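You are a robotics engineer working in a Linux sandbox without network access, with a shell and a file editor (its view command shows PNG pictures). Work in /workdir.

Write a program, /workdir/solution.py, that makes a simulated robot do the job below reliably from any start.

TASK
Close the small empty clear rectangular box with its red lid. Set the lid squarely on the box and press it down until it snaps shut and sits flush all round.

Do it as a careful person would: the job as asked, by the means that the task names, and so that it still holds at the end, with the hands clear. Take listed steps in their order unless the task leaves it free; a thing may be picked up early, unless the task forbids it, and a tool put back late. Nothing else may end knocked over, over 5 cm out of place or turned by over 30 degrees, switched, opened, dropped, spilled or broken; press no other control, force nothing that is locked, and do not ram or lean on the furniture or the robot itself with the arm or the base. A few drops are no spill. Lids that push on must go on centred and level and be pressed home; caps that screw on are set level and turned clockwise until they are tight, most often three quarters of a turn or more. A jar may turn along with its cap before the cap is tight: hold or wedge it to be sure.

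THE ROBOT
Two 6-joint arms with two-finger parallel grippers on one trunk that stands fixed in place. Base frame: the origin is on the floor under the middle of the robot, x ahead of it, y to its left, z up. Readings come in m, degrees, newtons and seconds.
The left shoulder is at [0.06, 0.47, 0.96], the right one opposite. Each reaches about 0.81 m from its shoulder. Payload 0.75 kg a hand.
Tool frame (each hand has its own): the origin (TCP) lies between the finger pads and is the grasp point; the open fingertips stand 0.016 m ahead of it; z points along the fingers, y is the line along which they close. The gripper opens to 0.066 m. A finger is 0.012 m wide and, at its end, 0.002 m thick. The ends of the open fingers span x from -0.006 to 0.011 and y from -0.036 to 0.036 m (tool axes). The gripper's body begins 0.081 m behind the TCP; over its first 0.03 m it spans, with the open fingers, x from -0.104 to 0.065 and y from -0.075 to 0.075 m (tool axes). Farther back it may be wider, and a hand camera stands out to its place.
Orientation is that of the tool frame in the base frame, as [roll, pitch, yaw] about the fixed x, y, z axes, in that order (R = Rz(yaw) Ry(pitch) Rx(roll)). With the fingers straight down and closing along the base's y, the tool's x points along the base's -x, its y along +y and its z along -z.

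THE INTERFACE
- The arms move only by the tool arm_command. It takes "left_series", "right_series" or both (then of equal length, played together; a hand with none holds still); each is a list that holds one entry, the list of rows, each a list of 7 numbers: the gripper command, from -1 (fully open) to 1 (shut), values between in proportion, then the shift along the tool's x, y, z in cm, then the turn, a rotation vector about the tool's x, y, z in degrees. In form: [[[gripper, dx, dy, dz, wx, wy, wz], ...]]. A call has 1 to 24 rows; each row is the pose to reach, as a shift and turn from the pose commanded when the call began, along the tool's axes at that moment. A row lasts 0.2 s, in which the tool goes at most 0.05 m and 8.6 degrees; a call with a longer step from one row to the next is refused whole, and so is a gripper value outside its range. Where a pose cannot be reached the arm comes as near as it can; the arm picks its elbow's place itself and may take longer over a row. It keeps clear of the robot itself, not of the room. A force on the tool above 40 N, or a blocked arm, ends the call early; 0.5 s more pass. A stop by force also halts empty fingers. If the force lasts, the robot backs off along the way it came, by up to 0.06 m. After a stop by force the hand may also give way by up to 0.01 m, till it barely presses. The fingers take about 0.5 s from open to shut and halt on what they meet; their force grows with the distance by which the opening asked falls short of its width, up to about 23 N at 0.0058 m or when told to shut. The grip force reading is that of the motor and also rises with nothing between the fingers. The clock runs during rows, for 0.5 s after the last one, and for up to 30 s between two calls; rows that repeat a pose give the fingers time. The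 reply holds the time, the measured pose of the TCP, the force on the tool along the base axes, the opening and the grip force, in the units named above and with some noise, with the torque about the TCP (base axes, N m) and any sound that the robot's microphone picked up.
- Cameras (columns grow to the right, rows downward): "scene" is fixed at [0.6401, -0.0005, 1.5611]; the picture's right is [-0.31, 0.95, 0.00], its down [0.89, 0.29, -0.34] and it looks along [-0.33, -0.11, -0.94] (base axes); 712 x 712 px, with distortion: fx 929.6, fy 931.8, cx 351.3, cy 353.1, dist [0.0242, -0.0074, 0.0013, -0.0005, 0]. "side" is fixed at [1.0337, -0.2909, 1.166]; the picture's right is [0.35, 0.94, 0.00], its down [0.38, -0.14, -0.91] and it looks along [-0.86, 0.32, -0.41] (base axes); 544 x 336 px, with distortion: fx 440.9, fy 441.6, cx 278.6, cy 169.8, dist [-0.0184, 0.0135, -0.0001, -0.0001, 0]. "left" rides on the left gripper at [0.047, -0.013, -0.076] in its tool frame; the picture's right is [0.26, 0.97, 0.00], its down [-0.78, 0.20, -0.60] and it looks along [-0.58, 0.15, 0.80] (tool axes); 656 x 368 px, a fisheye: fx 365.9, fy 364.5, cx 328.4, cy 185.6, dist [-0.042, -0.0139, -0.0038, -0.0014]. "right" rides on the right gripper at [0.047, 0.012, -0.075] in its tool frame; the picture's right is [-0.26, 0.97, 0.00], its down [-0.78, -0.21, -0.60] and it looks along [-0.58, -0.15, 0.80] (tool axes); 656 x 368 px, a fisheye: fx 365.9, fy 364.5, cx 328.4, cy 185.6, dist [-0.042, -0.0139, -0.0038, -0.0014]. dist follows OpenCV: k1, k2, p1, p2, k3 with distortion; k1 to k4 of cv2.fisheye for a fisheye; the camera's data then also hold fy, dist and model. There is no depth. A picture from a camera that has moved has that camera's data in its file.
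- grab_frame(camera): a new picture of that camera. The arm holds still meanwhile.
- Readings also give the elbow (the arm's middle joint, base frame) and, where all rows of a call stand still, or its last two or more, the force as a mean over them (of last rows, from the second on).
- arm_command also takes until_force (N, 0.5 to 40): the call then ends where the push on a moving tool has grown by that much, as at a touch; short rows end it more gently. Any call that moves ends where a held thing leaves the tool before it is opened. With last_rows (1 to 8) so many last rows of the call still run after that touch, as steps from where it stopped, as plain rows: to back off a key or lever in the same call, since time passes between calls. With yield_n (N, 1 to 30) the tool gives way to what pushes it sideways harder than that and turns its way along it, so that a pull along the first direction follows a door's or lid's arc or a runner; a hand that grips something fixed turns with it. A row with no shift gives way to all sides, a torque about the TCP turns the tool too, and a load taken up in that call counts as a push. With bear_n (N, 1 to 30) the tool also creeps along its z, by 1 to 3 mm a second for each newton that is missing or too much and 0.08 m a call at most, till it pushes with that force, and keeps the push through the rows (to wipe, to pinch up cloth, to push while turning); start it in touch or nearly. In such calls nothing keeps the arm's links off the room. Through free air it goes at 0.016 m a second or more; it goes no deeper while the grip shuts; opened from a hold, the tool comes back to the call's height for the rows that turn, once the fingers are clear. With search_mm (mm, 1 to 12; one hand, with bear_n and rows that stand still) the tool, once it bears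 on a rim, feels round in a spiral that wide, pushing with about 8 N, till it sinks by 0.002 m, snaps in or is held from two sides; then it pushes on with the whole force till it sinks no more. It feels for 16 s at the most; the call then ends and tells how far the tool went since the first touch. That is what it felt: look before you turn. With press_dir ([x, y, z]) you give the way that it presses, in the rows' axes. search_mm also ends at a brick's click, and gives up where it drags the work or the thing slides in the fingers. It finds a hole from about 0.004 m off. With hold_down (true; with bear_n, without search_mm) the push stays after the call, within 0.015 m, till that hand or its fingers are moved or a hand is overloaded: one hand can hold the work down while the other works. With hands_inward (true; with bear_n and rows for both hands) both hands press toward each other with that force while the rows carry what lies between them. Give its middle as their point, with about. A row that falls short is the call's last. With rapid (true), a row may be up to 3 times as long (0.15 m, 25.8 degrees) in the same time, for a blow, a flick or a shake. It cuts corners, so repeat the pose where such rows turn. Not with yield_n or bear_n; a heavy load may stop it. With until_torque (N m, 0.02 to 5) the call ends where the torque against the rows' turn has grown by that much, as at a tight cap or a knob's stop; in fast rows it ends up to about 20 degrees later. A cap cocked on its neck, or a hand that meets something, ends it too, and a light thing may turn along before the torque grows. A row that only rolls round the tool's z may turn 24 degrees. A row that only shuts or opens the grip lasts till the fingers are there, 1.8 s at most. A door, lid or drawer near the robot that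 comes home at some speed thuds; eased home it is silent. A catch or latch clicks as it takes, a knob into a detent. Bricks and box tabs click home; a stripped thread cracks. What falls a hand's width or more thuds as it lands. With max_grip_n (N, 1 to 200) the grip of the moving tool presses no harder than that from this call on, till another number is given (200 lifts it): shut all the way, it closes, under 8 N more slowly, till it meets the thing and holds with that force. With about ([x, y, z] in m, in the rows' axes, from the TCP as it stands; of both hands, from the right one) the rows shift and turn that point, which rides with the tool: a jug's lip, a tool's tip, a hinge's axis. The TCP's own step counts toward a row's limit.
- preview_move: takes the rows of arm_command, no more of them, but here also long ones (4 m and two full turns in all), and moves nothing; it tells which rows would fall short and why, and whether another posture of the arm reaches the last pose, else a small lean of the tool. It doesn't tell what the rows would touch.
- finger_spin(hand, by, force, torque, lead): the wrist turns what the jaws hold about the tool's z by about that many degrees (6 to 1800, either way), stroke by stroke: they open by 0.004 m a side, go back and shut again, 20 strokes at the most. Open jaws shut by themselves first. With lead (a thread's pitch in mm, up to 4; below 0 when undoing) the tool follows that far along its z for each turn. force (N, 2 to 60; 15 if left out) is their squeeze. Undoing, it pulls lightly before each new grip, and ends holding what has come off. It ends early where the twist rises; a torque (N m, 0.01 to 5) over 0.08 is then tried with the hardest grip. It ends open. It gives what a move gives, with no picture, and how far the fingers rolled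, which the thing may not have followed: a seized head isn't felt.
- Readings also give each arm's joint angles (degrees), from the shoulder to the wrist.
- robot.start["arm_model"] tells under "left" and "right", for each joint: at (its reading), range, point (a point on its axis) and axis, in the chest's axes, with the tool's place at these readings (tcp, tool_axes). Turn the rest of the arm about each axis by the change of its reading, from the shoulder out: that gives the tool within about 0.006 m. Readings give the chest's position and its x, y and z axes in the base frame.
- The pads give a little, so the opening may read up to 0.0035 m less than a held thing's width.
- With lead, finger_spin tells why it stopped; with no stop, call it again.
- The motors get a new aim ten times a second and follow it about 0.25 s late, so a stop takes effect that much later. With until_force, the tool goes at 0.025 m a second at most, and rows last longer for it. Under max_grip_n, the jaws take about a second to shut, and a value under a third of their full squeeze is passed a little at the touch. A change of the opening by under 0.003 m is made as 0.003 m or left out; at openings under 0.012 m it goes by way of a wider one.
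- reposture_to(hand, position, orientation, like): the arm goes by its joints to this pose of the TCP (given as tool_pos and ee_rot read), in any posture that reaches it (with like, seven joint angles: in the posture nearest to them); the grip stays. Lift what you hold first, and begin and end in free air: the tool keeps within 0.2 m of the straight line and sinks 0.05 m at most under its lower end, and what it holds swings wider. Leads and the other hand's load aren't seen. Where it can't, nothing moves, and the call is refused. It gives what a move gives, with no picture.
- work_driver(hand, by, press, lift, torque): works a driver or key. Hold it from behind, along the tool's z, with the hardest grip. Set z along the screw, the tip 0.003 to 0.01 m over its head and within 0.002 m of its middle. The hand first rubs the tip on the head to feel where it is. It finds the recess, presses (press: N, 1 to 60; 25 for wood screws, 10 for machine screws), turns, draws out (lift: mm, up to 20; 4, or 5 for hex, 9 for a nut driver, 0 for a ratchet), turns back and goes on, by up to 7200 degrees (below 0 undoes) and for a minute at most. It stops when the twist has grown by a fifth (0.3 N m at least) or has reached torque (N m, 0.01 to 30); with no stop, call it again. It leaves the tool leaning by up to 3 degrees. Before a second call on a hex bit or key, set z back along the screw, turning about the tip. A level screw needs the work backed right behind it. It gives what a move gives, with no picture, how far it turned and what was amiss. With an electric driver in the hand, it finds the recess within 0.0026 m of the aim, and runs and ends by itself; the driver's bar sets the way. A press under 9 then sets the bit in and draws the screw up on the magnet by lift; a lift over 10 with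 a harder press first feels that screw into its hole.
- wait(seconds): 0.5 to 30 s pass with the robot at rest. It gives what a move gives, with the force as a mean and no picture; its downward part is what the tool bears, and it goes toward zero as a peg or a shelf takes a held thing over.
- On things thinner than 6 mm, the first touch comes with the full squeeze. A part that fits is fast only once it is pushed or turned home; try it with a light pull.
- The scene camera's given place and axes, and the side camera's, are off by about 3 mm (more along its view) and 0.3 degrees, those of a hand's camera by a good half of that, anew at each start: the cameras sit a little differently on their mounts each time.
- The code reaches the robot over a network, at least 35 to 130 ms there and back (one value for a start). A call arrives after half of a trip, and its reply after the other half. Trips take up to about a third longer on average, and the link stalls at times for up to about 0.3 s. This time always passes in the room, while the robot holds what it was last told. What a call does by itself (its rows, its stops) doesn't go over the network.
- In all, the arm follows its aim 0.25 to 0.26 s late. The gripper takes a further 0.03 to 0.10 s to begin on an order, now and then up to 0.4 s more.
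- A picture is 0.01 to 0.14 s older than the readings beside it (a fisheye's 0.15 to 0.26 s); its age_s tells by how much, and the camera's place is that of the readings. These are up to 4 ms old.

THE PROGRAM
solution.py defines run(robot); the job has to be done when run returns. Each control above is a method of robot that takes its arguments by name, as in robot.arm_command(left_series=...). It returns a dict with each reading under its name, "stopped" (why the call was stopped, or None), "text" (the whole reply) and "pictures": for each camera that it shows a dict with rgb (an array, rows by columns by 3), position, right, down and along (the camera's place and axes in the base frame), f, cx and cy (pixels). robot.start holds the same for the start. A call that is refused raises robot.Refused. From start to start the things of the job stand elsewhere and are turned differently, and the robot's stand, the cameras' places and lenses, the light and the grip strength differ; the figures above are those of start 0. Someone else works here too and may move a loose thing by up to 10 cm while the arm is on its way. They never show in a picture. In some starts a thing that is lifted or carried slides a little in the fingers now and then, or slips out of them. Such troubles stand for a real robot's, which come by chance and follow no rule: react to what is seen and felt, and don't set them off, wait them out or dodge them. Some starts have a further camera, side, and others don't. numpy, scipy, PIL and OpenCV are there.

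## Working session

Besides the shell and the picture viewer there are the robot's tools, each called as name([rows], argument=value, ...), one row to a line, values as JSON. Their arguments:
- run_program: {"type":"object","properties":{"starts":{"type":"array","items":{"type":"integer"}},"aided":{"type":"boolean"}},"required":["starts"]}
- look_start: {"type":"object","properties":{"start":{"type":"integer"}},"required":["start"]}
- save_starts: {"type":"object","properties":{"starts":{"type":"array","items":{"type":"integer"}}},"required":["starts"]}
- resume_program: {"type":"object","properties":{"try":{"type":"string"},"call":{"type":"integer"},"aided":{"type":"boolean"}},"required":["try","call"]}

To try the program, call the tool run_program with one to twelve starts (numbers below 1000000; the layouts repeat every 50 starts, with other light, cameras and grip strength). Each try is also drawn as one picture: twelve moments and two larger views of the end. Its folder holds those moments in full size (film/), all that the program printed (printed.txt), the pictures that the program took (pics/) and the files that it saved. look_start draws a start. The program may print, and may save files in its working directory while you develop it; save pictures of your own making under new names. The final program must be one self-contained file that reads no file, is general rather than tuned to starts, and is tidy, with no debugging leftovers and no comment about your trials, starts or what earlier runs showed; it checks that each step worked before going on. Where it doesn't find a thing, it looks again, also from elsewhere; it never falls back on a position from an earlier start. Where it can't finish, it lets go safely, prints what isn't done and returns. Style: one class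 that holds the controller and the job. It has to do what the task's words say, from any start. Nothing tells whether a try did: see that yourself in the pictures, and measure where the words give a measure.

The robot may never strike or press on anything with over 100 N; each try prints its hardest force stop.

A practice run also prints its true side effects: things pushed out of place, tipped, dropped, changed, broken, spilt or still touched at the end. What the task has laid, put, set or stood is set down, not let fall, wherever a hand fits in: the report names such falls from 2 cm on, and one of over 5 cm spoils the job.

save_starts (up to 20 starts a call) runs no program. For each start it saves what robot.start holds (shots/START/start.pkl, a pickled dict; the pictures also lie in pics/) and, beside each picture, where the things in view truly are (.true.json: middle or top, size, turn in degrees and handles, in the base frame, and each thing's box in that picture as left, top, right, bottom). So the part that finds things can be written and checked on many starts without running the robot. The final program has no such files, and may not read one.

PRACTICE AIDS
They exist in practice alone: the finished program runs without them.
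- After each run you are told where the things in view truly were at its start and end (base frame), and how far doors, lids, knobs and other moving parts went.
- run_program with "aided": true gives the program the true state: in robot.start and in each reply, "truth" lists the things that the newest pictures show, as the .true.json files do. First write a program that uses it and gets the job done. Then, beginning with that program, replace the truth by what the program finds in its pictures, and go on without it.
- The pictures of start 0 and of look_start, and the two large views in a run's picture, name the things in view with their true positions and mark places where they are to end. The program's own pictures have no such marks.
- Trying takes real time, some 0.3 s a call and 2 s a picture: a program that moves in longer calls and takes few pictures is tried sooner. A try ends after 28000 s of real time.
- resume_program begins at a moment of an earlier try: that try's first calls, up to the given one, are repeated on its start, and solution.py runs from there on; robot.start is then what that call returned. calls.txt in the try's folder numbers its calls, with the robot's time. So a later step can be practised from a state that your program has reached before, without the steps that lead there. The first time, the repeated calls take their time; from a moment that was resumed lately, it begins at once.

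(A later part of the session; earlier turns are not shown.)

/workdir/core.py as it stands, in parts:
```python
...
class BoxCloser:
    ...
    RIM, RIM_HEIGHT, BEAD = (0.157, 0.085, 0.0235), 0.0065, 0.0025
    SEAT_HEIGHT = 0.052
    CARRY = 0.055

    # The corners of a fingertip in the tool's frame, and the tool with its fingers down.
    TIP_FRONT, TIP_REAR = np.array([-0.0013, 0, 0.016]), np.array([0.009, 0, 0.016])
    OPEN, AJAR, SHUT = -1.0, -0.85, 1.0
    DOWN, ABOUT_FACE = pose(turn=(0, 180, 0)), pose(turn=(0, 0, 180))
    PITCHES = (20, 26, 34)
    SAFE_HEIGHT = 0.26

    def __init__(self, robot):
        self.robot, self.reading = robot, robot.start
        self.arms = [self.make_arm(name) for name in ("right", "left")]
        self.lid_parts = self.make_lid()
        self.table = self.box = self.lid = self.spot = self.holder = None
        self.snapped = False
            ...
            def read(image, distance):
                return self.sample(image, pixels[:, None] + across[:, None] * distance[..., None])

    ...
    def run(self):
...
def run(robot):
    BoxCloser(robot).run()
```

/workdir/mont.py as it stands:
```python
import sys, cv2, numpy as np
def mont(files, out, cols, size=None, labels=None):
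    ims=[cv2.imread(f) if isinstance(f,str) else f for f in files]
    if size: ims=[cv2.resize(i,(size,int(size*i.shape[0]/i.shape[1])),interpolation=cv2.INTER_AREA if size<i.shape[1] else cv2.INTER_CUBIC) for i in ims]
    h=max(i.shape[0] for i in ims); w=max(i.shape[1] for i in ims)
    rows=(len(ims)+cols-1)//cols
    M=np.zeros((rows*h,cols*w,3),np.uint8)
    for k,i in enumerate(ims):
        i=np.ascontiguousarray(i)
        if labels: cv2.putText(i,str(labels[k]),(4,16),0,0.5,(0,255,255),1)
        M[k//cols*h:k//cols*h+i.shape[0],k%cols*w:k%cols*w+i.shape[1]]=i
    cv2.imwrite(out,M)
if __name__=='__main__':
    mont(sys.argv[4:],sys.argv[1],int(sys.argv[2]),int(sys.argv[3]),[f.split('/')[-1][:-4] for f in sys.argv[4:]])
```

```bash
cd /workdir; cat dev.py; cat solution.py; cat runs/013_start3/printed.txt; ls runs/013_start3 runs/013_start3/pics
```

```text
from core import *
import core, pickle, time, traceback
np.set_printoptions(precision=4,suppress=True,linewidth=200)
r1=lambda a:np.round(a,1)
def desc(T): return f"{np.round(T[:3,3],4)} rpy {r1(Rotation.from_matrix(T[:3,:3]).as_euler('xyz',degrees=True))}"
class Proxy:
    def __init__(s,robot): s._r=robot; s.n=0; s.truth=robot.start.get('truth')
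    def __getattr__(s,k):
        a=getattr(s._r,k)
        if not callable(a) or k=='Refused': return a
        def f(**kw):
            s.n+=1; r=a(**kw)
            if r.get('truth'): s.truth=r['truth']
            for l in r['text'].split('\n'):
                if k=='arm_command' and not l.startswith(('time_s','left_','right_','chest','left joints','right joints')) and l.strip(): print('   !!',s.n,l)
            return r
        return f
class Dev(BoxCloser):
    def __init__(s,robot): s.rec=[]; super().__init__(Proxy(robot))
    def tr(s):
        o=''
        for t in s.robot.truth or []:
            if t['name'] in ('lid','sample box'): o+=f" {t['name'][-3:]} {t['centre']} {t['yaw']} t{t['tilt']}"
        return o
    def look(s,cam):
        v=super().look(cam); v.name=cam; v.n=s.robot.n
        s.rec.append(dict(n=v.n,cam=cam,pose=v.pose,box=s.box,lid=s.lid,truth=s.robot.truth,held={a.name:s.tool(a)@a.held for a in s.arms if a.held is not None},stage=[f.name for f in traceback.extract_stack()[-4:-1]]))
        pickle.dump(s.rec,open('rec.pkl','wb')); return v
    def fit_lid(s,view,guesses,*a,**k):
        f=super().fit_lid(view,guesses,*a,**k)
        print(f'  [{view.n}] lid {view.name} share {f.share:.2f}',desc(f.pose),'d',r1(between(guesses[0],f.pose)),s.tr()); return f
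    def find_box(s,view):
        b=super().find_box(view); print('  box',None if b is None else desc(b)); return b
    def follow(s,arm,postures,learn=False):
        try: super().follow(arm,postures,learn)
        finally:
            e=between(s.forward(arm,postures[-1])[0],s.read_pose(arm))
            print(f'    {s.robot.n} {arm.name[0]} err',r1(e),'q',np.round(s.joints(arm)),'F',s.reading[arm.name+'_wrist_force'],'gap',s.reading[arm.name+'_finger_gap'],'lag',np.round(arm.lag[:,:3].T.ravel(),2),s.tr() if not learn else '')
    def plan_pick(s):
        t=time.time(); r=super().plan_pick(); print('  plan',r[0].name,desc(r[1]),r[2],round(time.time()-t,1),'s'); return r
    def sight_held(s,arm,view):
        try: super().sight_held(arm,view)
        finally:
            g=inv(arm.held); print('  held: tip front',r1(1000*apply(g,s.TIP_FRONT)),'rot',r1(between(s.DOWN,g)[3:]),'gap',s.reading[arm.name+'_finger_gap'])
for name in ('survey','pick','take','carry','hand_over','let_go','put','press','recover','check'):
    if hasattr(BoxCloser,name):
        def w(name):
            def f(s,*a,**k):
                print('==',name,'call',s.robot.n,'t',s.reading['time_s'],*[x.name if isinstance(x,SimpleNamespace) else desc(x) if isinstance(x,np.ndarray) and x.shape==(4,4) else x for x in a]); return getattr(BoxCloser,name)(s,*a,**k)
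            return f
        setattr(Dev,name,w(name))
import sys; sys.path.insert(0,'/workdir')
from dev import *
Dev.PITCHES=(30,)
def run(robot):
    try: Dev(robot).run()
    except RuntimeError as e: print('FAILED',e,[f.name for f in traceback.extract_tb(e.__traceback__)])
    print('\n'*3000)
== survey call 0 t 0.0
    1 r err [-1.4 -0.6  0.6  0.9 -0.6 -0.2] q [  3. -17. 115.   1.  81.   3.] F [12.8, 2.5, 4.9] gap 0.0659 lag [-0.15  0.15 -1.6   0.7  -0.1   0.5 ]  box [0.397, 0.04, 0.75] -22.0 t0 lid [0.53, -0.177, 0.738] -135.0 t0
    2 l err [-0.8 -0.5  2.9 -1.  -0.9  0.1] q [  3. -17. 115.   1.  81.   3.] F [13.9, -2.8, 4.5] gap 0.0659 lag [-0.15  0.15 -1.6   0.7  -0.1   0.5 ]  box [0.397, 0.04, 0.75] -22.0 t0 lid [0.53, -0.177, 0.738] -135.0 t0
  [3] lid scene share 0.98 [ 0.5301 -0.1816  0.7249] rpy [-1.4 -0.2 45.1] d [  8.1  -5.6 -16.6  -0.8  -1.1   0.1]  box [0.397, 0.04, 0.75] -22.0 t0 lid [0.53, -0.177, 0.738] -135.0 t0
  box [0.3965 0.0362 0.7663] rpy [  0.    0.  157.6]
== pick call 3 t 6.1
  plan right [ 0.5301 -0.1816  0.7249] rpy [ 0.   0.  45.1] 30 0.3 s
== take call 3 t 6.1 right [ 0.5301 -0.1816  0.7249] rpy [ 0.   0.  45.1] 30 0 0.004
    4 r err [-0.8  0.3 -1.4  0.3  0.3 -0.2] q [ 22.   2. 119.  22.  34. -38.] F [1.3, -0.2, 7.0] gap 0.0659 lag [-0.15  0.15 -1.6   0.7  -0.1   0.5 ]  box [0.397, 0.04, 0.75] -22.0 t0 lid [0.53, -0.177, 0.738] -135.0 t0
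    5 r err [-0.4  0.2 -0.8  0.2  0.1 -0.2] q [ 22.  20. 126.  61.  13. -81.] F [3.8, -0.2, 4.4] gap 0.0659 lag [-0.15  0.15 -1.6   0.7  -0.1   0.5 ]  box [0.397, 0.04, 0.75] -22.0 t0 lid [0.53, -0.177, 0.738] -135.0 t0
  [6] lid right share 0.95 [ 0.5429 -0.1948  0.7348] rpy [ 0.5 -0.9 41. ] d [ 12.8 -13.2  10.    0.9  -0.3  -4.1]  box [0.397, 0.04, 0.75] -22.0 t0 lid [0.53, -0.177, 0.738] -135.0 t0
    7 r err [-2.6  0.2 -2.1  0.1  0.5  0.1] q [ 23.  28. 121.  83.  10. -99.] F [-9.5, -4.9, 4.6] gap 0.0659 lag [-0.15  0.11 -1.6   0.54 -0.33  0.5 ] 
  [8] lid right share 0.93 [ 0.5303 -0.1844  0.7239] rpy [-0.1  0.  44.9] d [ 0.2 -2.8 -1.  -0.1 -0.1 -0.2]  box [0.397, 0.04, 0.75] -22.0 t0 lid [0.53, -0.177, 0.738] -135.0 t0
    9 r err [ 0.2  0.7  0.3 -0.1  0.3 -0.2] q [  23.   33.  118.   92.    9. -107.] F [-7.3, -4.7, 9.3] gap 0.061 lag [-0.15  0.01 -1.6   0.56 -0.06  0.5 ] 
  [10] lid right share 0.76 [ 0.5301 -0.1824  0.7237] rpy [-0.1  0.2 44.9] d [ 0.  -0.8 -1.1 -0.2  0.  -0.2]  box [0.397, 0.04, 0.75] -22.0 t0 lid [0.53, -0.177, 0.738] -135.0 t0
    11 r err [-1.7 -0.1 -1.1  0.2  0.4 -0.4] q [  23.   34.  118.   97.    9. -111.] F [-7.9, -4.5, 8.9] gap 0.061 lag [-0.15 -0.02 -1.6   0.51 -0.24  0.5 ] 
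    12 r err [-0.7  0.1 -0.4 -0.   0.1 -0.5] q [  24.   34.  118.   97.    9. -112.] F [-5.1, -4.8, 7.8] gap 0.061 lag [-0.15 -0.02 -1.6   0.51 -0.36  0.5 ] 
    13 r err [ 0.6 -0.   1.4 -0.2 -0.3  0.3] q [  24.   35.  116.   90.    8. -105.] F [-10.2, -8.0, 10.6] gap 0.061 lag [-0.15 -0.02 -1.6   0.51 -0.36  0.5 ]  box [0.397, 0.04, 0.75] -22.0 t0 lid [0.53, -0.177, 0.738] -135.0 t0
  [15] lid right share 0.71 [ 0.5329 -0.1777  0.7258] rpy [-0.6  0.8 45.3] d [-1.5 -0.9 -0.7 -1.   0.4  0.2]  box [0.397, 0.04, 0.75] -22.0 t0 lid [0.533, -0.172, 0.739] -135.0 t1
  held: tip front [-80.9  -0.1  -5.6] rot [  0.4 -31.   -0.3] gap 0.0489
    16 r err [-1.   0.3  0.2  0.1 -0.1  0.4] q [ 24.  32. 116.  78.   9. -92.] F [9.9, 5.6, -12.4] gap 0.0489 lag [-0.15 -0.02 -1.51  0.51 -0.36  0.23] 
  [17] lid right share 0.73 [ 0.5314 -0.1768  0.7409] rpy [-0.7  0.6 45.8] d [-0.   0.2 -0.3 -0.1 -0.1  0.1]  box [0.397, 0.04, 0.75] -22.0 t0 lid [0.531, -0.172, 0.754] -135.0 t1
  held: tip front [-81.1  -0.1  -5.2] rot [  0.4 -31.   -0.5] gap 0.0489
    18 r err [ 0.2  0.1 -0.2  0.  -0.3  0.3] q [ 24.  20. 116.  37.  16. -51.] F [-1.8, 1.0, -10.0] gap 0.0489 lag [-0.15 -0.02 -1.51  0.51 -0.36  0.23]  box [0.397, 0.04, 0.75] -22.0 t0 lid [0.533, -0.178, 0.831] -135.0 t1
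== hand_over call 18 t 30.4 right [ 0.4908 -0.1126  0.8213] rpy [  0.   0. 120.] left 30
== carry call 18 t 30.4 right [ 0.4908 -0.1126  0.8213] rpy [  0.   0. 120.]
    20 r err [ 0.9 -1.5 -3.1  0.3  0.2 -0.5] q [  19.   54.   52.   32.   80. -103.] F [-26.0, -9.2, 1.8] gap 0.0489 lag [-0.15 -0.02 -1.51  0.51 -0.36  0.23]  box [0.397, 0.04, 0.75] -22.0 t0 lid [0.504, -0.109, 0.821] -63.0 t4
  [21] lid right share 0.71 [ 0.4933 -0.1139  0.8194] rpy [  0.4  -0.3 119.6] d [ 0.9 -0.4  0.6 -0.3  0.3  0.1]  box [0.397, 0.04, 0.75] -22.0 t0 lid [0.504, -0.109, 0.821] -63.0 t4
  held: tip front [-80.2   0.6  -5.9] rot [  0.  -31.1  -0.4] gap 0.0489
  [22] lid scene share 0.89 [ 0.5057 -0.1151  0.8045] rpy [  2.    2.6 116.8] d [ 12.5  -1.2 -14.8  -3.3   0.   -2.8]  box [0.397, 0.04, 0.75] -22.0 t0 lid [0.504, -0.109, 0.821] -63.0 t4
    23 r err [ 0.6 -0.8 -6.6 -0.5  0.2 -0.2] q [  19.   52.   55.   35.   79. -108.] F [25.6, 8.8, -6.2] gap 0.0489 lag [-0.15 -0.02 -2.27  0.51 -0.36  0.53] 
    24 r err [-0.6 -0.6 -0.3 -0.1  0.2  0.1] q [  19.   52.   56.   35.   80. -108.] F [26.1, 9.4, -4.5] gap 0.0489 lag [-0.15 -0.02 -2.25  0.51 -0.36  0.42] 
== take call 24 t 41.5 left [ 0.49   -0.1132  0.821 ] rpy [ -0.2   0.  -59.9] 30 0.003 0.001
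    25 l err [-0.9  2.2 -2.8  0.4  0.   0.2] q [ 51.  30.  76.   6.  45. -13.] F [-12.6, 16.1, -0.3] gap 0.0659 lag [-0.15  0.15 -1.6   0.7  -0.1   0.5 ]  box [0.397, 0.04, 0.75] -22.0 t0 lid [0.487, -0.108, 0.838] -60.0 t1
    26 l err [-0.8 -0.6 -1.3  0.  -0.1 -0.2] q [ 51.  33.  79.   8.  39. -14.] F [3.2, -3.9, 6.1] gap 0.0659 lag [-0.15  0.15 -1.6   0.7  -0.1   0.5 ]  box [0.397, 0.04, 0.75] -22.0 t0 lid [0.487, -0.108, 0.839] -60.0 t1
  [27] lid left share 0.95 [ 0.4914 -0.1062  0.8412] rpy [ -5.7  -2.7 -58.6] d [ 1.4  7.  20.2 -5.2  3.4  1.2]  box [0.397, 0.04, 0.75] -22.0 t0 lid [0.487, -0.108, 0.839] -60.0 t1
    28 l err [-0.6  1.4 -3.5  0.6 -0.1 -0. ] q [ 48.  38.  77.  18.  35. -21.] F [-13.4, 13.5, 3.0] gap 0.0659 lag [-0.25  0.15 -1.6   0.52 -0.28  0.5 ] 
    29 l err [ 1.1  0.7 -1.5  0.2 -0.3  0. ] q [ 48.  38.  77.  18.  34. -22.] F [-2.0, -0.1, -8.7] gap 0.0659 lag [-0.22  0.15 -1.72  0.52 -0.33  0.5 ] 
  [30] lid left share 0.90 [ 0.4939 -0.1137  0.8265] rpy [  0.4  -0.5 -59.3] d [ 3.9 -0.5  5.5 -0.1 -0.7  0.7]  box [0.397, 0.04, 0.75] -22.0 t0 lid [0.487, -0.108, 0.839] -60.0 t1
    31 l err [-0.4 -0.3 -0.   0.2  0.2 -0.1] q [ 49.  42.  74.  18.  34. -20.] F [-13.3, 16.3, 2.9] gap 0.061 lag [-0.22  0.13 -1.72  0.43 -0.09  0.5 ] 
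  [32] lid left share 0.88 [ 0.4908 -0.1135  0.8208] rpy [ -0.1   0.1 -59.8] d [ 0.8 -0.2 -0.2  0.1 -0.   0.1]  box [0.397, 0.04, 0.75] -22.0 t0 lid [0.487, -0.108, 0.84] -60.0 t1
    33 l err [-0.7  0.5  0.1 -0.   0.1 -0.3] q [ 49.  43.  73.  18.  34. -20.] F [-13.5, 16.3, 2.3] gap 0.061 lag [-0.22  0.2  -1.72  0.54 -0.27  0.5 ] 
    34 l err [-0.8 -0.3 -0.1 -0.1  0.2 -0.2] q [ 49.  44.  70.  17.  35. -19.] F [-14.8, 17.6, 2.3] gap 0.061 lag [-0.22  0.2  -1.72  0.54 -0.27  0.5 ]  box [0.397, 0.04, 0.75] -22.0 t0 lid [0.487, -0.108, 0.841] -60.0 t1
  [36] lid left share 0.74 [ 0.4894 -0.1134  0.8228] rpy [ -0.1   0.1 -59.9] d [-0.1  1.4  1.9  0.1 -0.2  0.2]  box [0.397, 0.04, 0.75] -22.0 t0 lid [0.487, -0.109, 0.841] -60.0 t1
  held: tip front [-80.2  -0.3  -9.8] rot [ -0.2 -30.   -0.2] gap 0.0489
== let_go call 36 t 59.0 right
    38 r err [ 0.6  1.5 -2.1  0.3 -0.1  0.1] q [  17.   51.   53.   35.   83. -108.] F [-12.7, -3.0, 1.8] gap 0.0659 lag [-0.15 -0.02 -2.25  0.51 -0.36  0.42]  box [0.397, 0.04, 0.75] -22.0 t0 lid [0.487, -0.109, 0.841] -60.0 t1
    39 r err [ 1.7 -1.4  2.3  0.3 -0.6  0.1] q [  17.   48.   43.   35.   95. -101.] F [-4.0, -0.5, -9.0] gap 0.0659 lag [-0.15 -0.02 -2.25  0.51 -0.36  0.42]  box [0.397, 0.04, 0.75] -22.0 t0 lid [0.487, -0.11, 0.841] -60.0 t1
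    41 r err [-1.5 -1.2  5.4  0.9 -1.4  0.4] q [  4. -18. 113.  -1.  80.   4.] F [12.4, 0.7, 5.7] gap 0.0659 lag [-0.15 -0.02 -2.25  0.51 -0.36  0.42]  box [0.397, 0.04, 0.75] -22.0 t0 lid [0.487, -0.11, 0.84] -60.0 t1
== put call 41 t 71.0 left [0.3965 0.0362 0.7663] rpy [ -0.   -0.  -22.4]
== carry call 41 t 71.0 left [0.3965 0.0362 0.8213] rpy [  0.    0.  -22.4]
    42 l err [-0.4 -0.   2.2 -0.4 -0.1 -0. ] q [ 65.  19. 116. -51.  25.  89.] F [5.6, -8.9, -8.3] gap 0.0489 lag [-0.22  0.2  -1.72  0.54 -0.27  0.5 ]  box [0.397, 0.04, 0.75] -22.0 t0 lid [0.391, 0.035, 0.861] -24.0 t6
  [43] lid left share 0.49 [0.3888 0.0372 0.8266] rpy [  1.    1.6 -20.3] d [-7.4  1.2  2.5  1.9  1.2  2.1]  box [0.397, 0.04, 0.75] -22.0 t0 lid [0.391, 0.035, 0.86] -24.0 t6
  held: tip front [-72.4   3.8 -14.7] rot [ -2.1 -31.8  -1.9] gap 0.0489
  [44] lid scene share 0.76 [0.391  0.0309 0.8479] rpy [ -0.5  -5.3 -23.7] d [ 2.2 -6.4 21.4 -3.9 -5.8 -3.5]  box [0.397, 0.04, 0.75] -22.0 t0 lid [0.391, 0.035, 0.86] -24.0 t6
    45 l err [ 0.5  0.8  0.5 -0.2 -0.3  0.2] q [ 63.  22. 114. -42.  25.  81.] F [-7.3, 11.9, 2.1] gap 0.0489 lag [-0.22  0.2  -1.72  0.69 -0.55  0.5 ] 
    46 l err [ 1.8 -1.7  1.4 -0.6 -0.1  0.2] q [ 63.  25. 113. -45.  23.  84.] F [-5.7, 8.1, 4.0] gap 0.0489 lag [-0.22  0.2  -1.72  0.7  -0.55  0.5 ] 
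    47 l err [-0.1  0.4 -0.9 -0.   0.2 -0.2] q [ 63.  25. 114. -44.  23.  83.] F [2.4, -2.4, 3.0] gap 0.0489 lag [-0.22  0.35 -1.72  0.7  -0.55  0.4 ] 
  [48] lid left share 0.67 [0.4034 0.0334 0.8022] rpy [ -1.2  -1.3 -24.5] d [ 7.3 -2.9 -2.9 -1.5 -1.  -1.9]  box [0.397, 0.04, 0.75] -22.0 t0 lid [0.397, 0.042, 0.816] -23.0 t2
  held: tip front [-80.6   1.1  -9.7] rot [ -0.5 -30.4  -0.3] gap 0.0489
  [49] lid scene share 0.68 [0.3986 0.0368 0.8006] rpy [ -1.8   2.1 -22.7] d [-4.8  3.3 -1.6  0.8  3.4  1.9]  box [0.397, 0.04, 0.75] -22.0 t0 lid [0.397, 0.042, 0.816] -23.0 t2
    50 l err [-0.2  0.5  0.   0.1  0.1 -0.1] q [ 65.  26. 114. -53.  24.  92.] F [2.9, -1.2, 4.0] gap 0.0489 lag [-0.22  0.42 -1.72  0.78 -0.55  0.37] 
  [51] lid left share 0.66 [0.3965 0.0367 0.794 ] rpy [  0.    0.1 -22.7] d [ 0.4  0.2 -0.1 -0.1 -0.  -0.1]  box [0.397, 0.04, 0.75] -22.0 t0 lid [0.394, 0.039, 0.811] -23.0 t3
  held: tip front [-80.9   0.6  -9.6] rot [ -0.5 -30.3  -0.2] gap 0.0489
  [52] lid scene share 0.86 [0.395  0.0347 0.7952] rpy [ -1.   -3.2 -22.8] d [-1.5 -2.   1.3 -2.3 -2.7 -0.1]  box [0.397, 0.04, 0.75] -22.0 t0 lid [0.394, 0.039, 0.811] -23.0 t3
    53 l err [ 1.2  0.2 -0.3 -0.1 -0.4  0.4] q [ 64.  27. 112. -44.  26.  83.] F [-6.9, 12.0, 3.2] gap 0.0489 lag [-0.26  0.42 -1.72  0.65 -0.54  0.37] 
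    54 l err [ 2.1 -1.7  3.6 -0.3 -0.3  0.2] q [ 64.  26. 111. -43.  27.  82.] F [-0.1, -1.4, -8.9] gap 0.0489 lag [-0.26  0.42 -1.48  0.65 -0.54  0.37] 
    55 l err [-1.6 -1.7 -0.1 -0.  -0.1 -0.2] q [ 64.  27. 112. -43.  26.  82.] F [1.2, 1.3, 3.2] gap 0.0489 lag [-0.26  0.1  -1.48  0.56 -0.54  0.46] 
    56 l err [ 0.6  0.4 -0.2 -0.   0.2  0.3] q [ 64.  27. 112. -42.  26.  82.] F [4.8, -10.3, -8.4] gap 0.0489 lag [-0.1   0.1  -1.51  0.56 -0.54  0.55] 
    57 l err [ 0.1  0.8  0.1 -0.2  0.2  0.1] q [ 64.  27. 112. -43.  26.  82.] F [6.7, -13.5, -7.6] gap 0.0489 lag [-0.1   0.25 -1.51  0.56 -0.54  0.37] 
    58 l err [ 0.5 -1.4  2.1 -0.2  0.1 -0.2] q [ 64.  29. 112. -47.  24.  86.] F [-4.8, 10.4, 5.3] gap 0.0489 lag [-0.1   0.25 -1.51  0.56 -0.54  0.37]  box [0.397, 0.04, 0.75] -23.0 t0 lid [0.397, 0.039, 0.788] -22.0 t1
== let_go call 58 t 93.3 left
    60 l err [ 0.6 -1.1  1.1 -0.1 -0.3 -0.3] q [ 66.  26. 115. -47.  25.  88.] F [7.2, -12.8, -9.0] gap 0.0659 lag [-0.1   0.25 -1.51  0.56 -0.54  0.37]  box [0.397, 0.04, 0.75] -23.0 t0 lid [0.397, 0.04, 0.781] -23.0 t0
== survey call 60 t 97.2
    61 l err [-1.8 -0.7  1.9 -0.1 -0.3 -0.2] q [ 66.   8. 107. -27.  46.  62.] F [2.0, 0.5, -8.0] gap 0.0659 lag [-0.1   0.25 -1.51  0.56 -0.54  0.37]  box [0.397, 0.04, 0.75] -23.0 t0 lid [0.397, 0.04, 0.781] -23.0 t0
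    62 l err [-0.6 -1.8  2.5 -1.4 -1.1 -0.7] q [  0. -16. 112.   1.  85.   4.] F [13.4, -2.0, 2.7] gap 0.0659 lag [-0.1   0.25 -1.51  0.56 -0.54  0.37]  box [0.397, 0.04, 0.75] -23.0 t0
  [63] lid scene share 0.99 [0.3975 0.0352 0.7633] rpy [  0.6   2.1 157.4] d [  3.5  -0.8 -13.   -1.3  -1.8  -1.6]  box [0.397, 0.04, 0.75] -23.0 t0
  box None
== press call 63 t 103.5
    64 l err [-2.1 -2.   0.8 -0.2  0.  -0.5] q [51. 29. 73.  1. 61.  2.] F [-12.2, 16.5, -2.9] gap 0.0 lag [-0.1   0.25 -1.51  0.56 -0.54  0.37]  box [0.397, 0.04, 0.75] -23.0 t0 lid [0.397, 0.04, 0.781] -23.0 t0
    65 l err [-1.1 -2.5  1.6 -0.5 -0.1 -0.5] q [51. 36. 81.  1. 45.  2.] F [1.9, -4.1, 6.8] gap 0.0 lag [-0.1   0.25 -1.51  0.56 -0.54  0.37]  box [0.397, 0.04, 0.75] -23.0 t0 lid [0.397, 0.04, 0.781] -23.0 t0
    66 l err [-0.4 -1.6  1.1 -0.6 -0.1 -0.4] q [51. 39. 83.  1. 41.  1.] F [2.7, -3.9, 6.2] gap 0.0 lag [-0.1   0.25 -1.51  0.56 -0.54  0.37]  box [0.397, 0.04, 0.75] -23.0 t0 lid [0.397, 0.04, 0.781] -23.0 t0
    67 l err [ 0.4 -2.4  4.9 -0.7 -0.3 -0.3] q [51. 39. 83.  1. 40.  2.] F [2.8, -2.7, 10.8] gap 0.0 lag [-0.1   0.25 -1.51  0.56 -0.54  0.37]  box [0.397, 0.039, 0.75] -23.0 t0 lid [0.398, 0.039, 0.78] -23.0 t0
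    68 l err [ 1.5 -3.6  8.9 -1.1 -0.7 -0.3] q [51. 39. 83.  1. 39.  2.] F [1.1, -1.5, 13.0] gap 0.0 lag [-0.1   0.25 -1.51  0.56 -0.54  0.37]  box [0.399, 0.038, 0.75] -23.0 t0 lid [0.399, 0.038, 0.78] -23.0 t0
    69 l err [ 3.7 -5.5 12.9 -1.3 -0.9 -0.4] q [51. 40. 82.  1. 39.  2.] F [-9.1, 9.8, 11.4] gap 0.0 lag [-0.1   0.25 -1.51  0.56 -0.54  0.37]  box [0.4, 0.036, 0.75] -23.0 t0 lid [0.401, 0.035, 0.78] -23.0 t0
    70 l err [ 4.5 -6.3 16.6 -1.6 -1.1 -0.2] q [51. 40. 82.  1. 39.  2.] F [0.5, -1.2, 18.3] gap 0.0 lag [-0.1   0.25 -1.51  0.56 -0.54  0.37]  box [0.401, 0.035, 0.75] -23.0 t0 lid [0.401, 0.035, 0.78] -23.0 t0
    71 l err [ 5.3 -6.8 20.5 -1.9 -1.3 -0.3] q [51. 40. 82.  1. 38.  2.] F [0.7, -0.7, 19.6] gap 0.0 lag [-0.1   0.25 -1.51  0.56 -0.54  0.37]  box [0.401, 0.034, 0.75] -23.0 t0 lid [0.402, 0.034, 0.78] -23.0 t0
    72 l err [ 6.  -8.2 24.3 -2.1 -1.8 -0.6] q [51. 40. 82.  1. 38.  1.] F [-0.4, 2.4, 20.4] gap 0.0 lag [-0.1   0.25 -1.51  0.56 -0.54  0.37]  box [0.402, 0.033, 0.75] -23.0 t0 lid [0.403, 0.032, 0.78] -23.0 t0
   !! 73 heard: snap
    73 l err [ 6.7 -9.9 28.1 -2.5 -2.1 -0.6] q [51. 40. 82.  1. 37.  1.] F [-9.7, 13.1, 22.4] gap 0.0 lag [-0.1   0.25 -1.51  0.56 -0.54  0.37]  box [0.403, 0.031, 0.75] -23.0 t0 lid [0.403, 0.031, 0.779] -23.0 t0
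    74 l err [-1.7 -2.4 -0.4 -0.   0.2 -0.7] q [51. 36. 81.  1. 46.  2.] F [-1.5, 2.6, -8.4] gap 0.0 lag [-0.1   0.25 -1.51  0.56 -0.54  0.37]  box [0.403, 0.031, 0.75] -23.0 t0 lid [0.403, 0.031, 0.779] -23.0 t0
== survey call 74 t 126.1
    75 l err [-2.  -1.9  0.1 -0.1  0.1 -0.6] q [51. 29. 72.  1. 61.  1.] F [-1.6, 2.7, -9.0] gap 0.0657 lag [-0.1   0.25 -1.51  0.56 -0.54  0.37]  box [0.403, 0.031, 0.75] -23.0 t0 lid [0.403, 0.031, 0.779] -23.0 t0
    76 l err [-1.  -3.5  2.3 -1.6 -0.8 -0.9] q [  1. -15. 112.   2.  85.   4.] F [13.6, -1.9, 4.9] gap 0.0657 lag [-0.1   0.25 -1.51  0.56 -0.54  0.37]  box [0.403, 0.031, 0.75] -23.0 t0
  [77] lid scene share 0.99 [0.4034 0.0267 0.7622] rpy [  0.2   2.1 156.6] d [  5.4  -1.3 -14.2  -1.1  -1.8   0.6]  box [0.403, 0.031, 0.75] -23.0 t0
  box None





























































































































































































































































































































































































































































































































































































































































































































































































































































































































































































































































































































































































































































































































































































































































































































































































































































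



























































































































































































































































































































































































































































































































































































































































































































































































































































































































































































































































































































































































































































































































































































































































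runs/013_start3:
calls.txt
film
film.png
pics
printed.txt
rec.pkl
solution.py

runs/013_start3/pics:
000_left.json
000_left.png
000_right.json
000_right.png
000_scene.json
000_scene.png
000_side.json
000_side.png
004_scene.json
004_scene.png
008_right.json
008_right.png
010_right.json
010_right.png
013_right.json
013_right.png
019_right.json
019_right.png
021_right.json
021_right.png
027_right.json
027_right.png
028_scene.json
028_scene.png
034_left.json
034_left.png
038_left.json
038_left.png
040_left.json
040_left.png
045_left.json
045_left.png
054_left.json
054_left.png
055_scene.json
055_scene.png
060_left.json
060_left.png
061_scene.json
061_scene.png
063_left.json
063_left.png
064_scene.json
064_scene.png
078_scene.json
078_scene.png
096_scene.json
096_scene.png
```

```bash
cd /workdir; sed -n 312,384p core.py; cp core.py solution_v0.py
```

```text
            normal *= np.sign(np.sum(normal * (point - part.mean(0)), 1))[:, None]
            beside = np.c_[flat(point + 0.0005 * normal), np.ones(len(point))]
            free = np.all([(beside @ other.equations.T).max(1) > 0 for other in hulls], 0)
            points.append(point[free])
            normals.append(normal[free])
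        return np.vstack(points), np.vstack(normals)

    def box_outline(self, eye):
        points, out = ring(*self.RIM, self.RIM_HEIGHT, 0.003)
        return points, unit(np.cross(np.cross([0, 0, 1], out), points - eye))

    def finger_outline(self, eye):
        points, normals = [], []
        for side in (1, -1):
            front, rear = (corner + [0, 0.033 * side, 0] for corner in (self.TIP_FRONT, self.TIP_REAR))
            for start, edge in ((front, [-0.0036, 0, -0.02]), (front, rear - front), (rear, [0.0047, 0.0064 * side, -0.02])):
                normal = unit(np.cross(edge, start - eye))
                normal *= np.sign(normal @ (start - (front + rear) / 2 + [0, 0, 0.01]))
                points.append(start + np.outer(np.linspace(0.15, 0.85, 8), edge))
                normals.append(np.tile(normal, (8, 1)))
        return np.vstack(points), np.vstack(normals)

    # ---- Edge finders: read(image, d) gives the picture d pixels across each outline point ----

    @staticmethod
    def peak(scores, offsets):
        k = np.clip(scores.argmax(1), 1, len(offsets) - 2)
        before, best, after = (scores[np.arange(len(k)), k + i] for i in (-1, 0, 1))
        fine = np.clip(0.5 * (after - before) / np.maximum(2 * best - before - after, 1e-6), -1, 1)
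        return offsets[k] + fine * (offsets[1] - offsets[0]), best

    def red_edges(self, view, read, offsets, scale):
        inner, inside, outside, outer = (read(view.red, offsets + d) for d in (-3, -2, 2, 3))
        scores = (inside - outside) * (inner > 0.13) * (outer < 0.16) * (1 - 0.3 * abs(offsets) / offsets[-1])
        rough, found = offsets[scores.argmax(1)], scores.max(1) > 0.06
        colours = read(view.rgb, rough[:, None] + np.arange(-3, 3.1, 0.5))
        lid, beyond = colours[:, :2].mean(1, keepdims=True), colours[:, -2:].mean(1, keepdims=True)
        cover = np.sum((colours - beyond) * (lid - beyond), 2) / (np.sum((lid - beyond) ** 2, 2) + 1e-6)
        if found.any():  # Something far darker than the lid may be a part of the robot in front of it.
            found &= (beyond.max((1, 2)) > 0.4 * np.median(lid[found, 0, 0])) | (offsets[-1] < 6)
        return rough + (np.clip(cover, -0.1, 1.1).sum(1) - 6.5) / 2, found

    def bead_edges(self, view, read, offsets, scale):
        half = 1000 * self.BEAD * scale[:, None]
        blur = np.maximum(1, 0.3 * half)
        falls = [read(view.blue, offsets + side * (half - blur)) - read(view.blue, offsets + side * (half + blur))
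                 for side in (1, -1)]
        offset, best = self.peak(np.sqrt(np.prod(np.maximum(falls, 0) + 0.01, 0)), offsets)
        return offset, best > 0.03

    def dark_edges(self, view, read, offsets, scale):
        deep, inside, outside = (read(view.light, offsets + d) for d in (-4, -1.5, 1.5))
        darkest = inside.min(1, keepdims=True)
        offset, best = self.peak((outside - inside) / (darkest + 20) * np.minimum(1, (darkest + 40) / (deep + 1)), offsets)
        return offset, best > 0.25

    # ---- Finding things ----

    def fit(self, view, guess, outline, edges, reaches, slack):
        """Pull an outline onto the edges within so many pixels of it.

        slack is how far off the guess may be, as (mm, degrees) or for all six freedoms. Returns the pose,
        its information matrix and the share of the outline that lies on edges.
        """
        place, prior = guess, np.diag(np.repeat(slack, 6 // len(slack)) ** -2.0)
        for reach in reaches:
            points, normals = outline(apply(inv(place), view.pose[:3, 3]))
            points, normals = apply(place, points), normals @ place[:3, :3].T
            pixels = self.project(view, points)
            across = self.project(view, points + normals / 1000) - pixels
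            scale = norm(across, axis=1) + 1e-9
            across /= scale[:, None]
```

View /workdir/runs/013_start3/film.png

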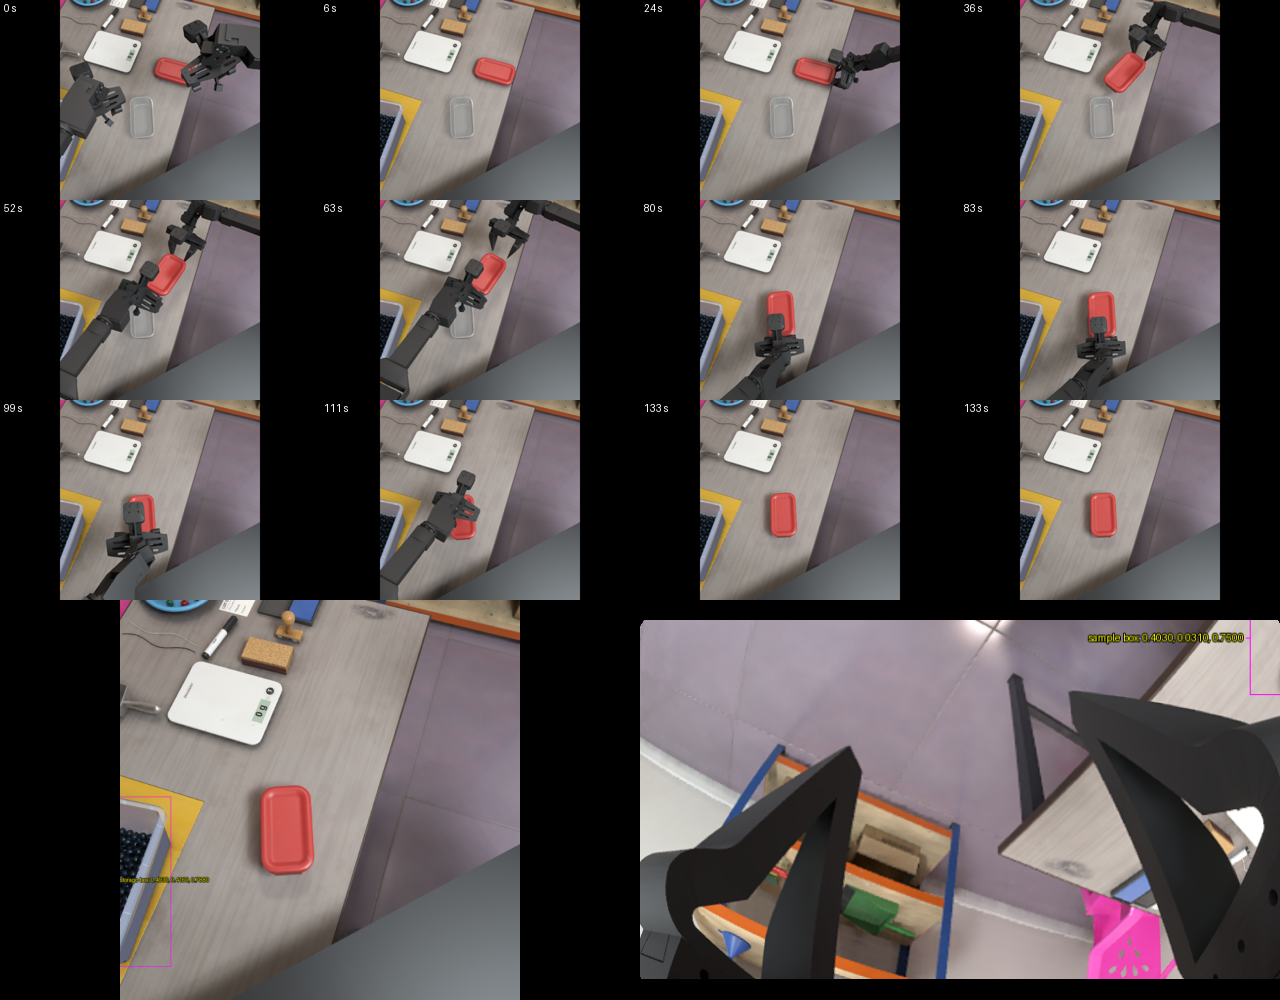

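```bash
cd /workdir; P=runs/013_start3/pics; python3 mont.py v/a.png 2 656 $P/019_right.png $P/045_left.png $P/054_left.png $P/060_left.png $P/063_left.png $P/027_right.png; sed -e 's/PITCHES = (20, 26, 34)/PITCHES = (30,)/' core.py > solution.py; python3 - <<'E'
import re
s=open('/workdir/solution.py').read()
s=s.replace("    BoxCloser(robot).run()","    try:\n        BoxCloser(robot).run()\n    except RuntimeError as trouble:\n        print('Not done:', trouble)")
open('/workdir/solution.py','w').write(s)
E
```

```text
(no output)
```

View /workdir/v/a.png

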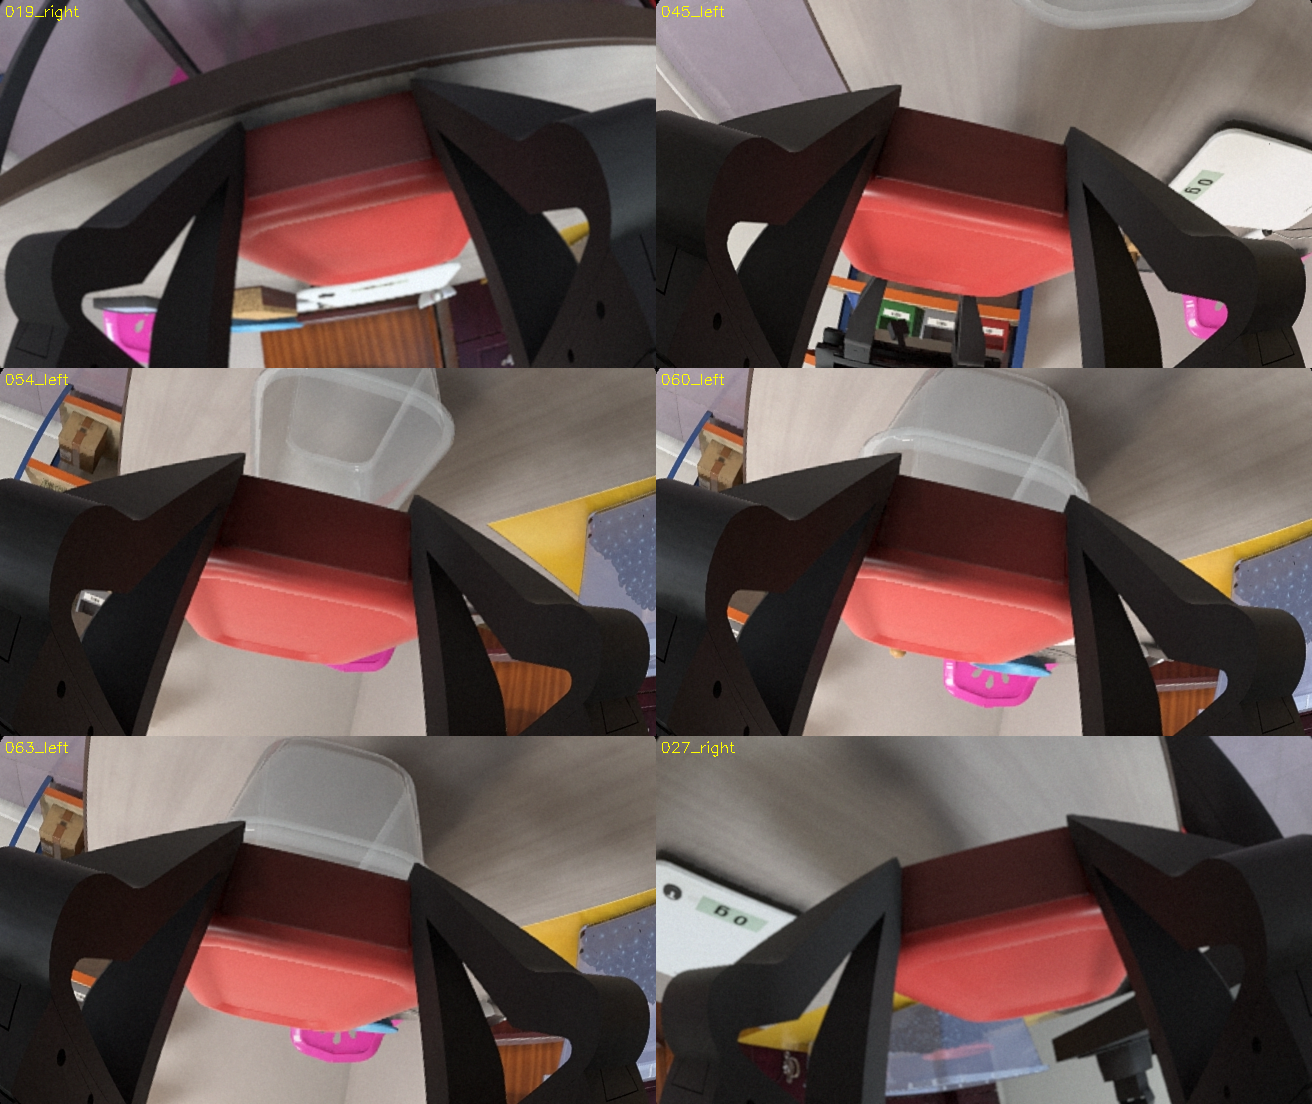

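run_program(starts=[2])

```text
start 2: the program ran to its end; ended at 111 s after 67 calls; force stops 0; side effects: sample box was pushed out of place; picture: runs/014_start2/film.png
truly, at the start (base frame, m): sample box middle [0.453, 0.059, 0.75], turned -142.0 degrees; lid middle [0.46, -0.177, 0.738], turned -135.0 degrees; kitchen scale tare button middle [0.657, -0.078, 0.739], slid to -0.0 (shut 0.0, open 0.002); storage box middle [0.423, 0.416, 0.788], turned -129.0 degrees; kitchen scale middle [0.679, 0.021, 0.729], turned -45.0 degrees
truly, at the end (base frame, m): sample box middle [0.4, 0.118, 0.75], turned -137.0 degrees; storage box middle [0.423, 0.416, 0.788], turned -129.0 degrees; burred cord lock middle [0.302, 0.673, 0.73], turned -50.0 degrees; cord lock middle [0.379, 0.697, 0.73], turned -53.0 degrees; cord lock middle [0.385, 0.712, 0.73], turned -173.0 degrees; plastic dish middle [0.328, 0.724, 0.739], turned -135.0 degrees; burred cord lock middle [0.352, 0.72, 0.73], turned -87.0 degrees; cord lock middle [0.385, 0.728, 0.73], turned 5.0 degrees; cord lock without plunger middle [0.328, 0.741, 0.73], turned -95.0 degrees; black cord lock plunger middle [0.285, 0.744, 0.73], slid to -0.0 (shut 0.0, open 0.003); cord lock middle [0.382, 0.745, 0.73], turned -145.0 degrees; cord lock middle [0.289, 0.75, 0.73], turned -125.0 degrees; cord lock middle [0.312, 0.755, 0.73], turned 15.0 degrees; cord lock middle [0.351, 0.756, 0.73], turned -165.0 degrees; round tub middle [0.617, 0.62, 0.774], turned -135.0 degrees; burred cord lock middle [0.373, 0.76, 0.73], turned -105.0 degrees
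truly, parts that move: kitchen scale tare button slides from 0 (shut) to 2 (open) mm: -0 at the start, -0 to -0 on the way, -0 at the end; black cord lock plunger slides from 0 (shut) to 3 (open) mm: -0 at the start, -0 to -0 on the way, -0 at the end
```

View /workdir/runs/014_start2/film.png

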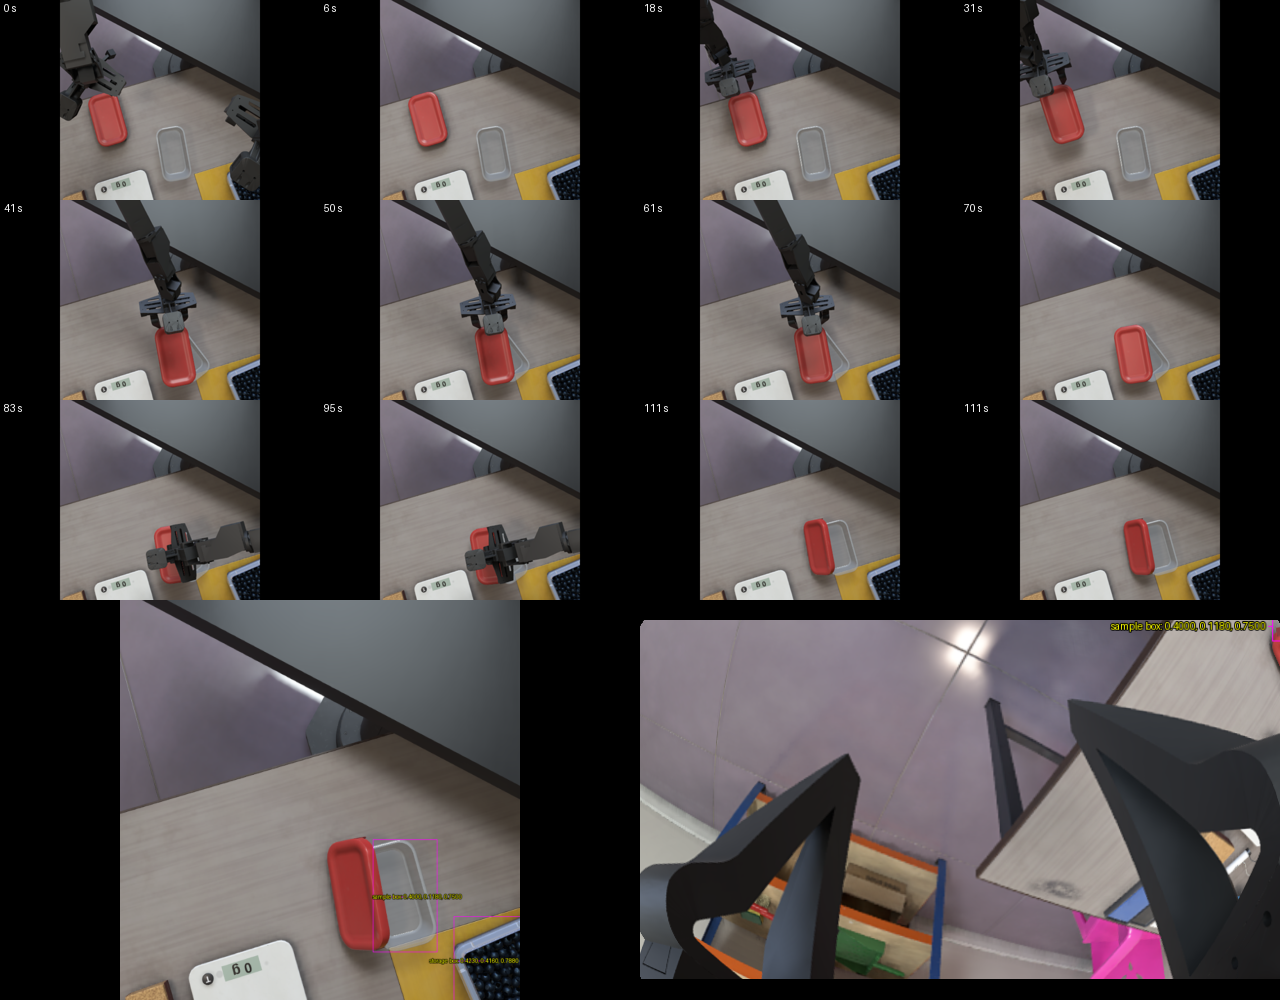

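```bash
cd /workdir; cut -c1-220 runs/014_start2/calls.txt | head -80; ls runs/014_start2/pics | grep png
```

```text
1 2.8 s arm_command
2 6.0 s arm_command
3 6.0 s grab_frame
4 11.6 s arm_command
5 14.0 s arm_command
6 14.0 s grab_frame
7 16.2 s arm_command
8 16.3 s grab_frame
9 18.1 s arm_command
10 18.2 s grab_frame
11 19.8 s arm_command
12 21.2 s arm_command
13 22.6 s arm_command
14 24.5 s arm_command
15 26.3 s arm_command
16 26.4 s grab_frame
17 28.4 s arm_command
18 28.5 s grab_frame
19 31.1 s arm_command
20 35.5 s arm_command
21 35.7 s grab_frame
22 35.8 s grab_frame
23 38.4 s arm_command
24 40.0 s arm_command
25 41.4 s arm_command
26 42.8 s arm_command
27 44.4 s arm_command
28 45.7 s arm_command
29 45.8 s grab_frame
30 45.9 s grab_frame
31 47.5 s arm_command
32 48.9 s arm_command
33 50.3 s arm_command
34 50.4 s grab_frame
35 50.5 s grab_frame
36 52.1 s arm_command
37 53.5 s arm_command
38 54.9 s arm_command
39 56.3 s arm_command
40 58.9 s arm_command
41 61.5 s arm_command
42 63.5 s arm_command
43 65.7 s arm_command
44 69.8 s arm_command
45 69.9 s grab_frame
46 74.7 s arm_command
47 76.7 s arm_command
48 78.7 s arm_command
49 80.1 s arm_command
50 81.4 s arm_command
51 82.8 s arm_command
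52 84.2 s arm_command
53 85.6 s arm_command
54 87.0 s arm_command
55 88.3 s arm_command
56 89.9 s arm_command
57 91.5 s arm_command
58 93.1 s arm_command
59 94.7 s arm_command
60 96.3 s arm_command
61 97.9 s arm_command
62 99.6 s arm_command
63 101.4 s arm_command
64 104.6 s arm_command
65 106.6 s arm_command
66 110.8 s arm_command
67 110.9 s grab_frame
000_left.png
000_right.png
000_scene.png
000_side.png
004_scene.png
008_right.png
010_right.png
013_right.png
020_right.png
022_right.png
026_right.png
027_scene.png
035_right.png
036_scene.png
040_right.png
041_scene.png
054_scene.png
082_scene.png
```

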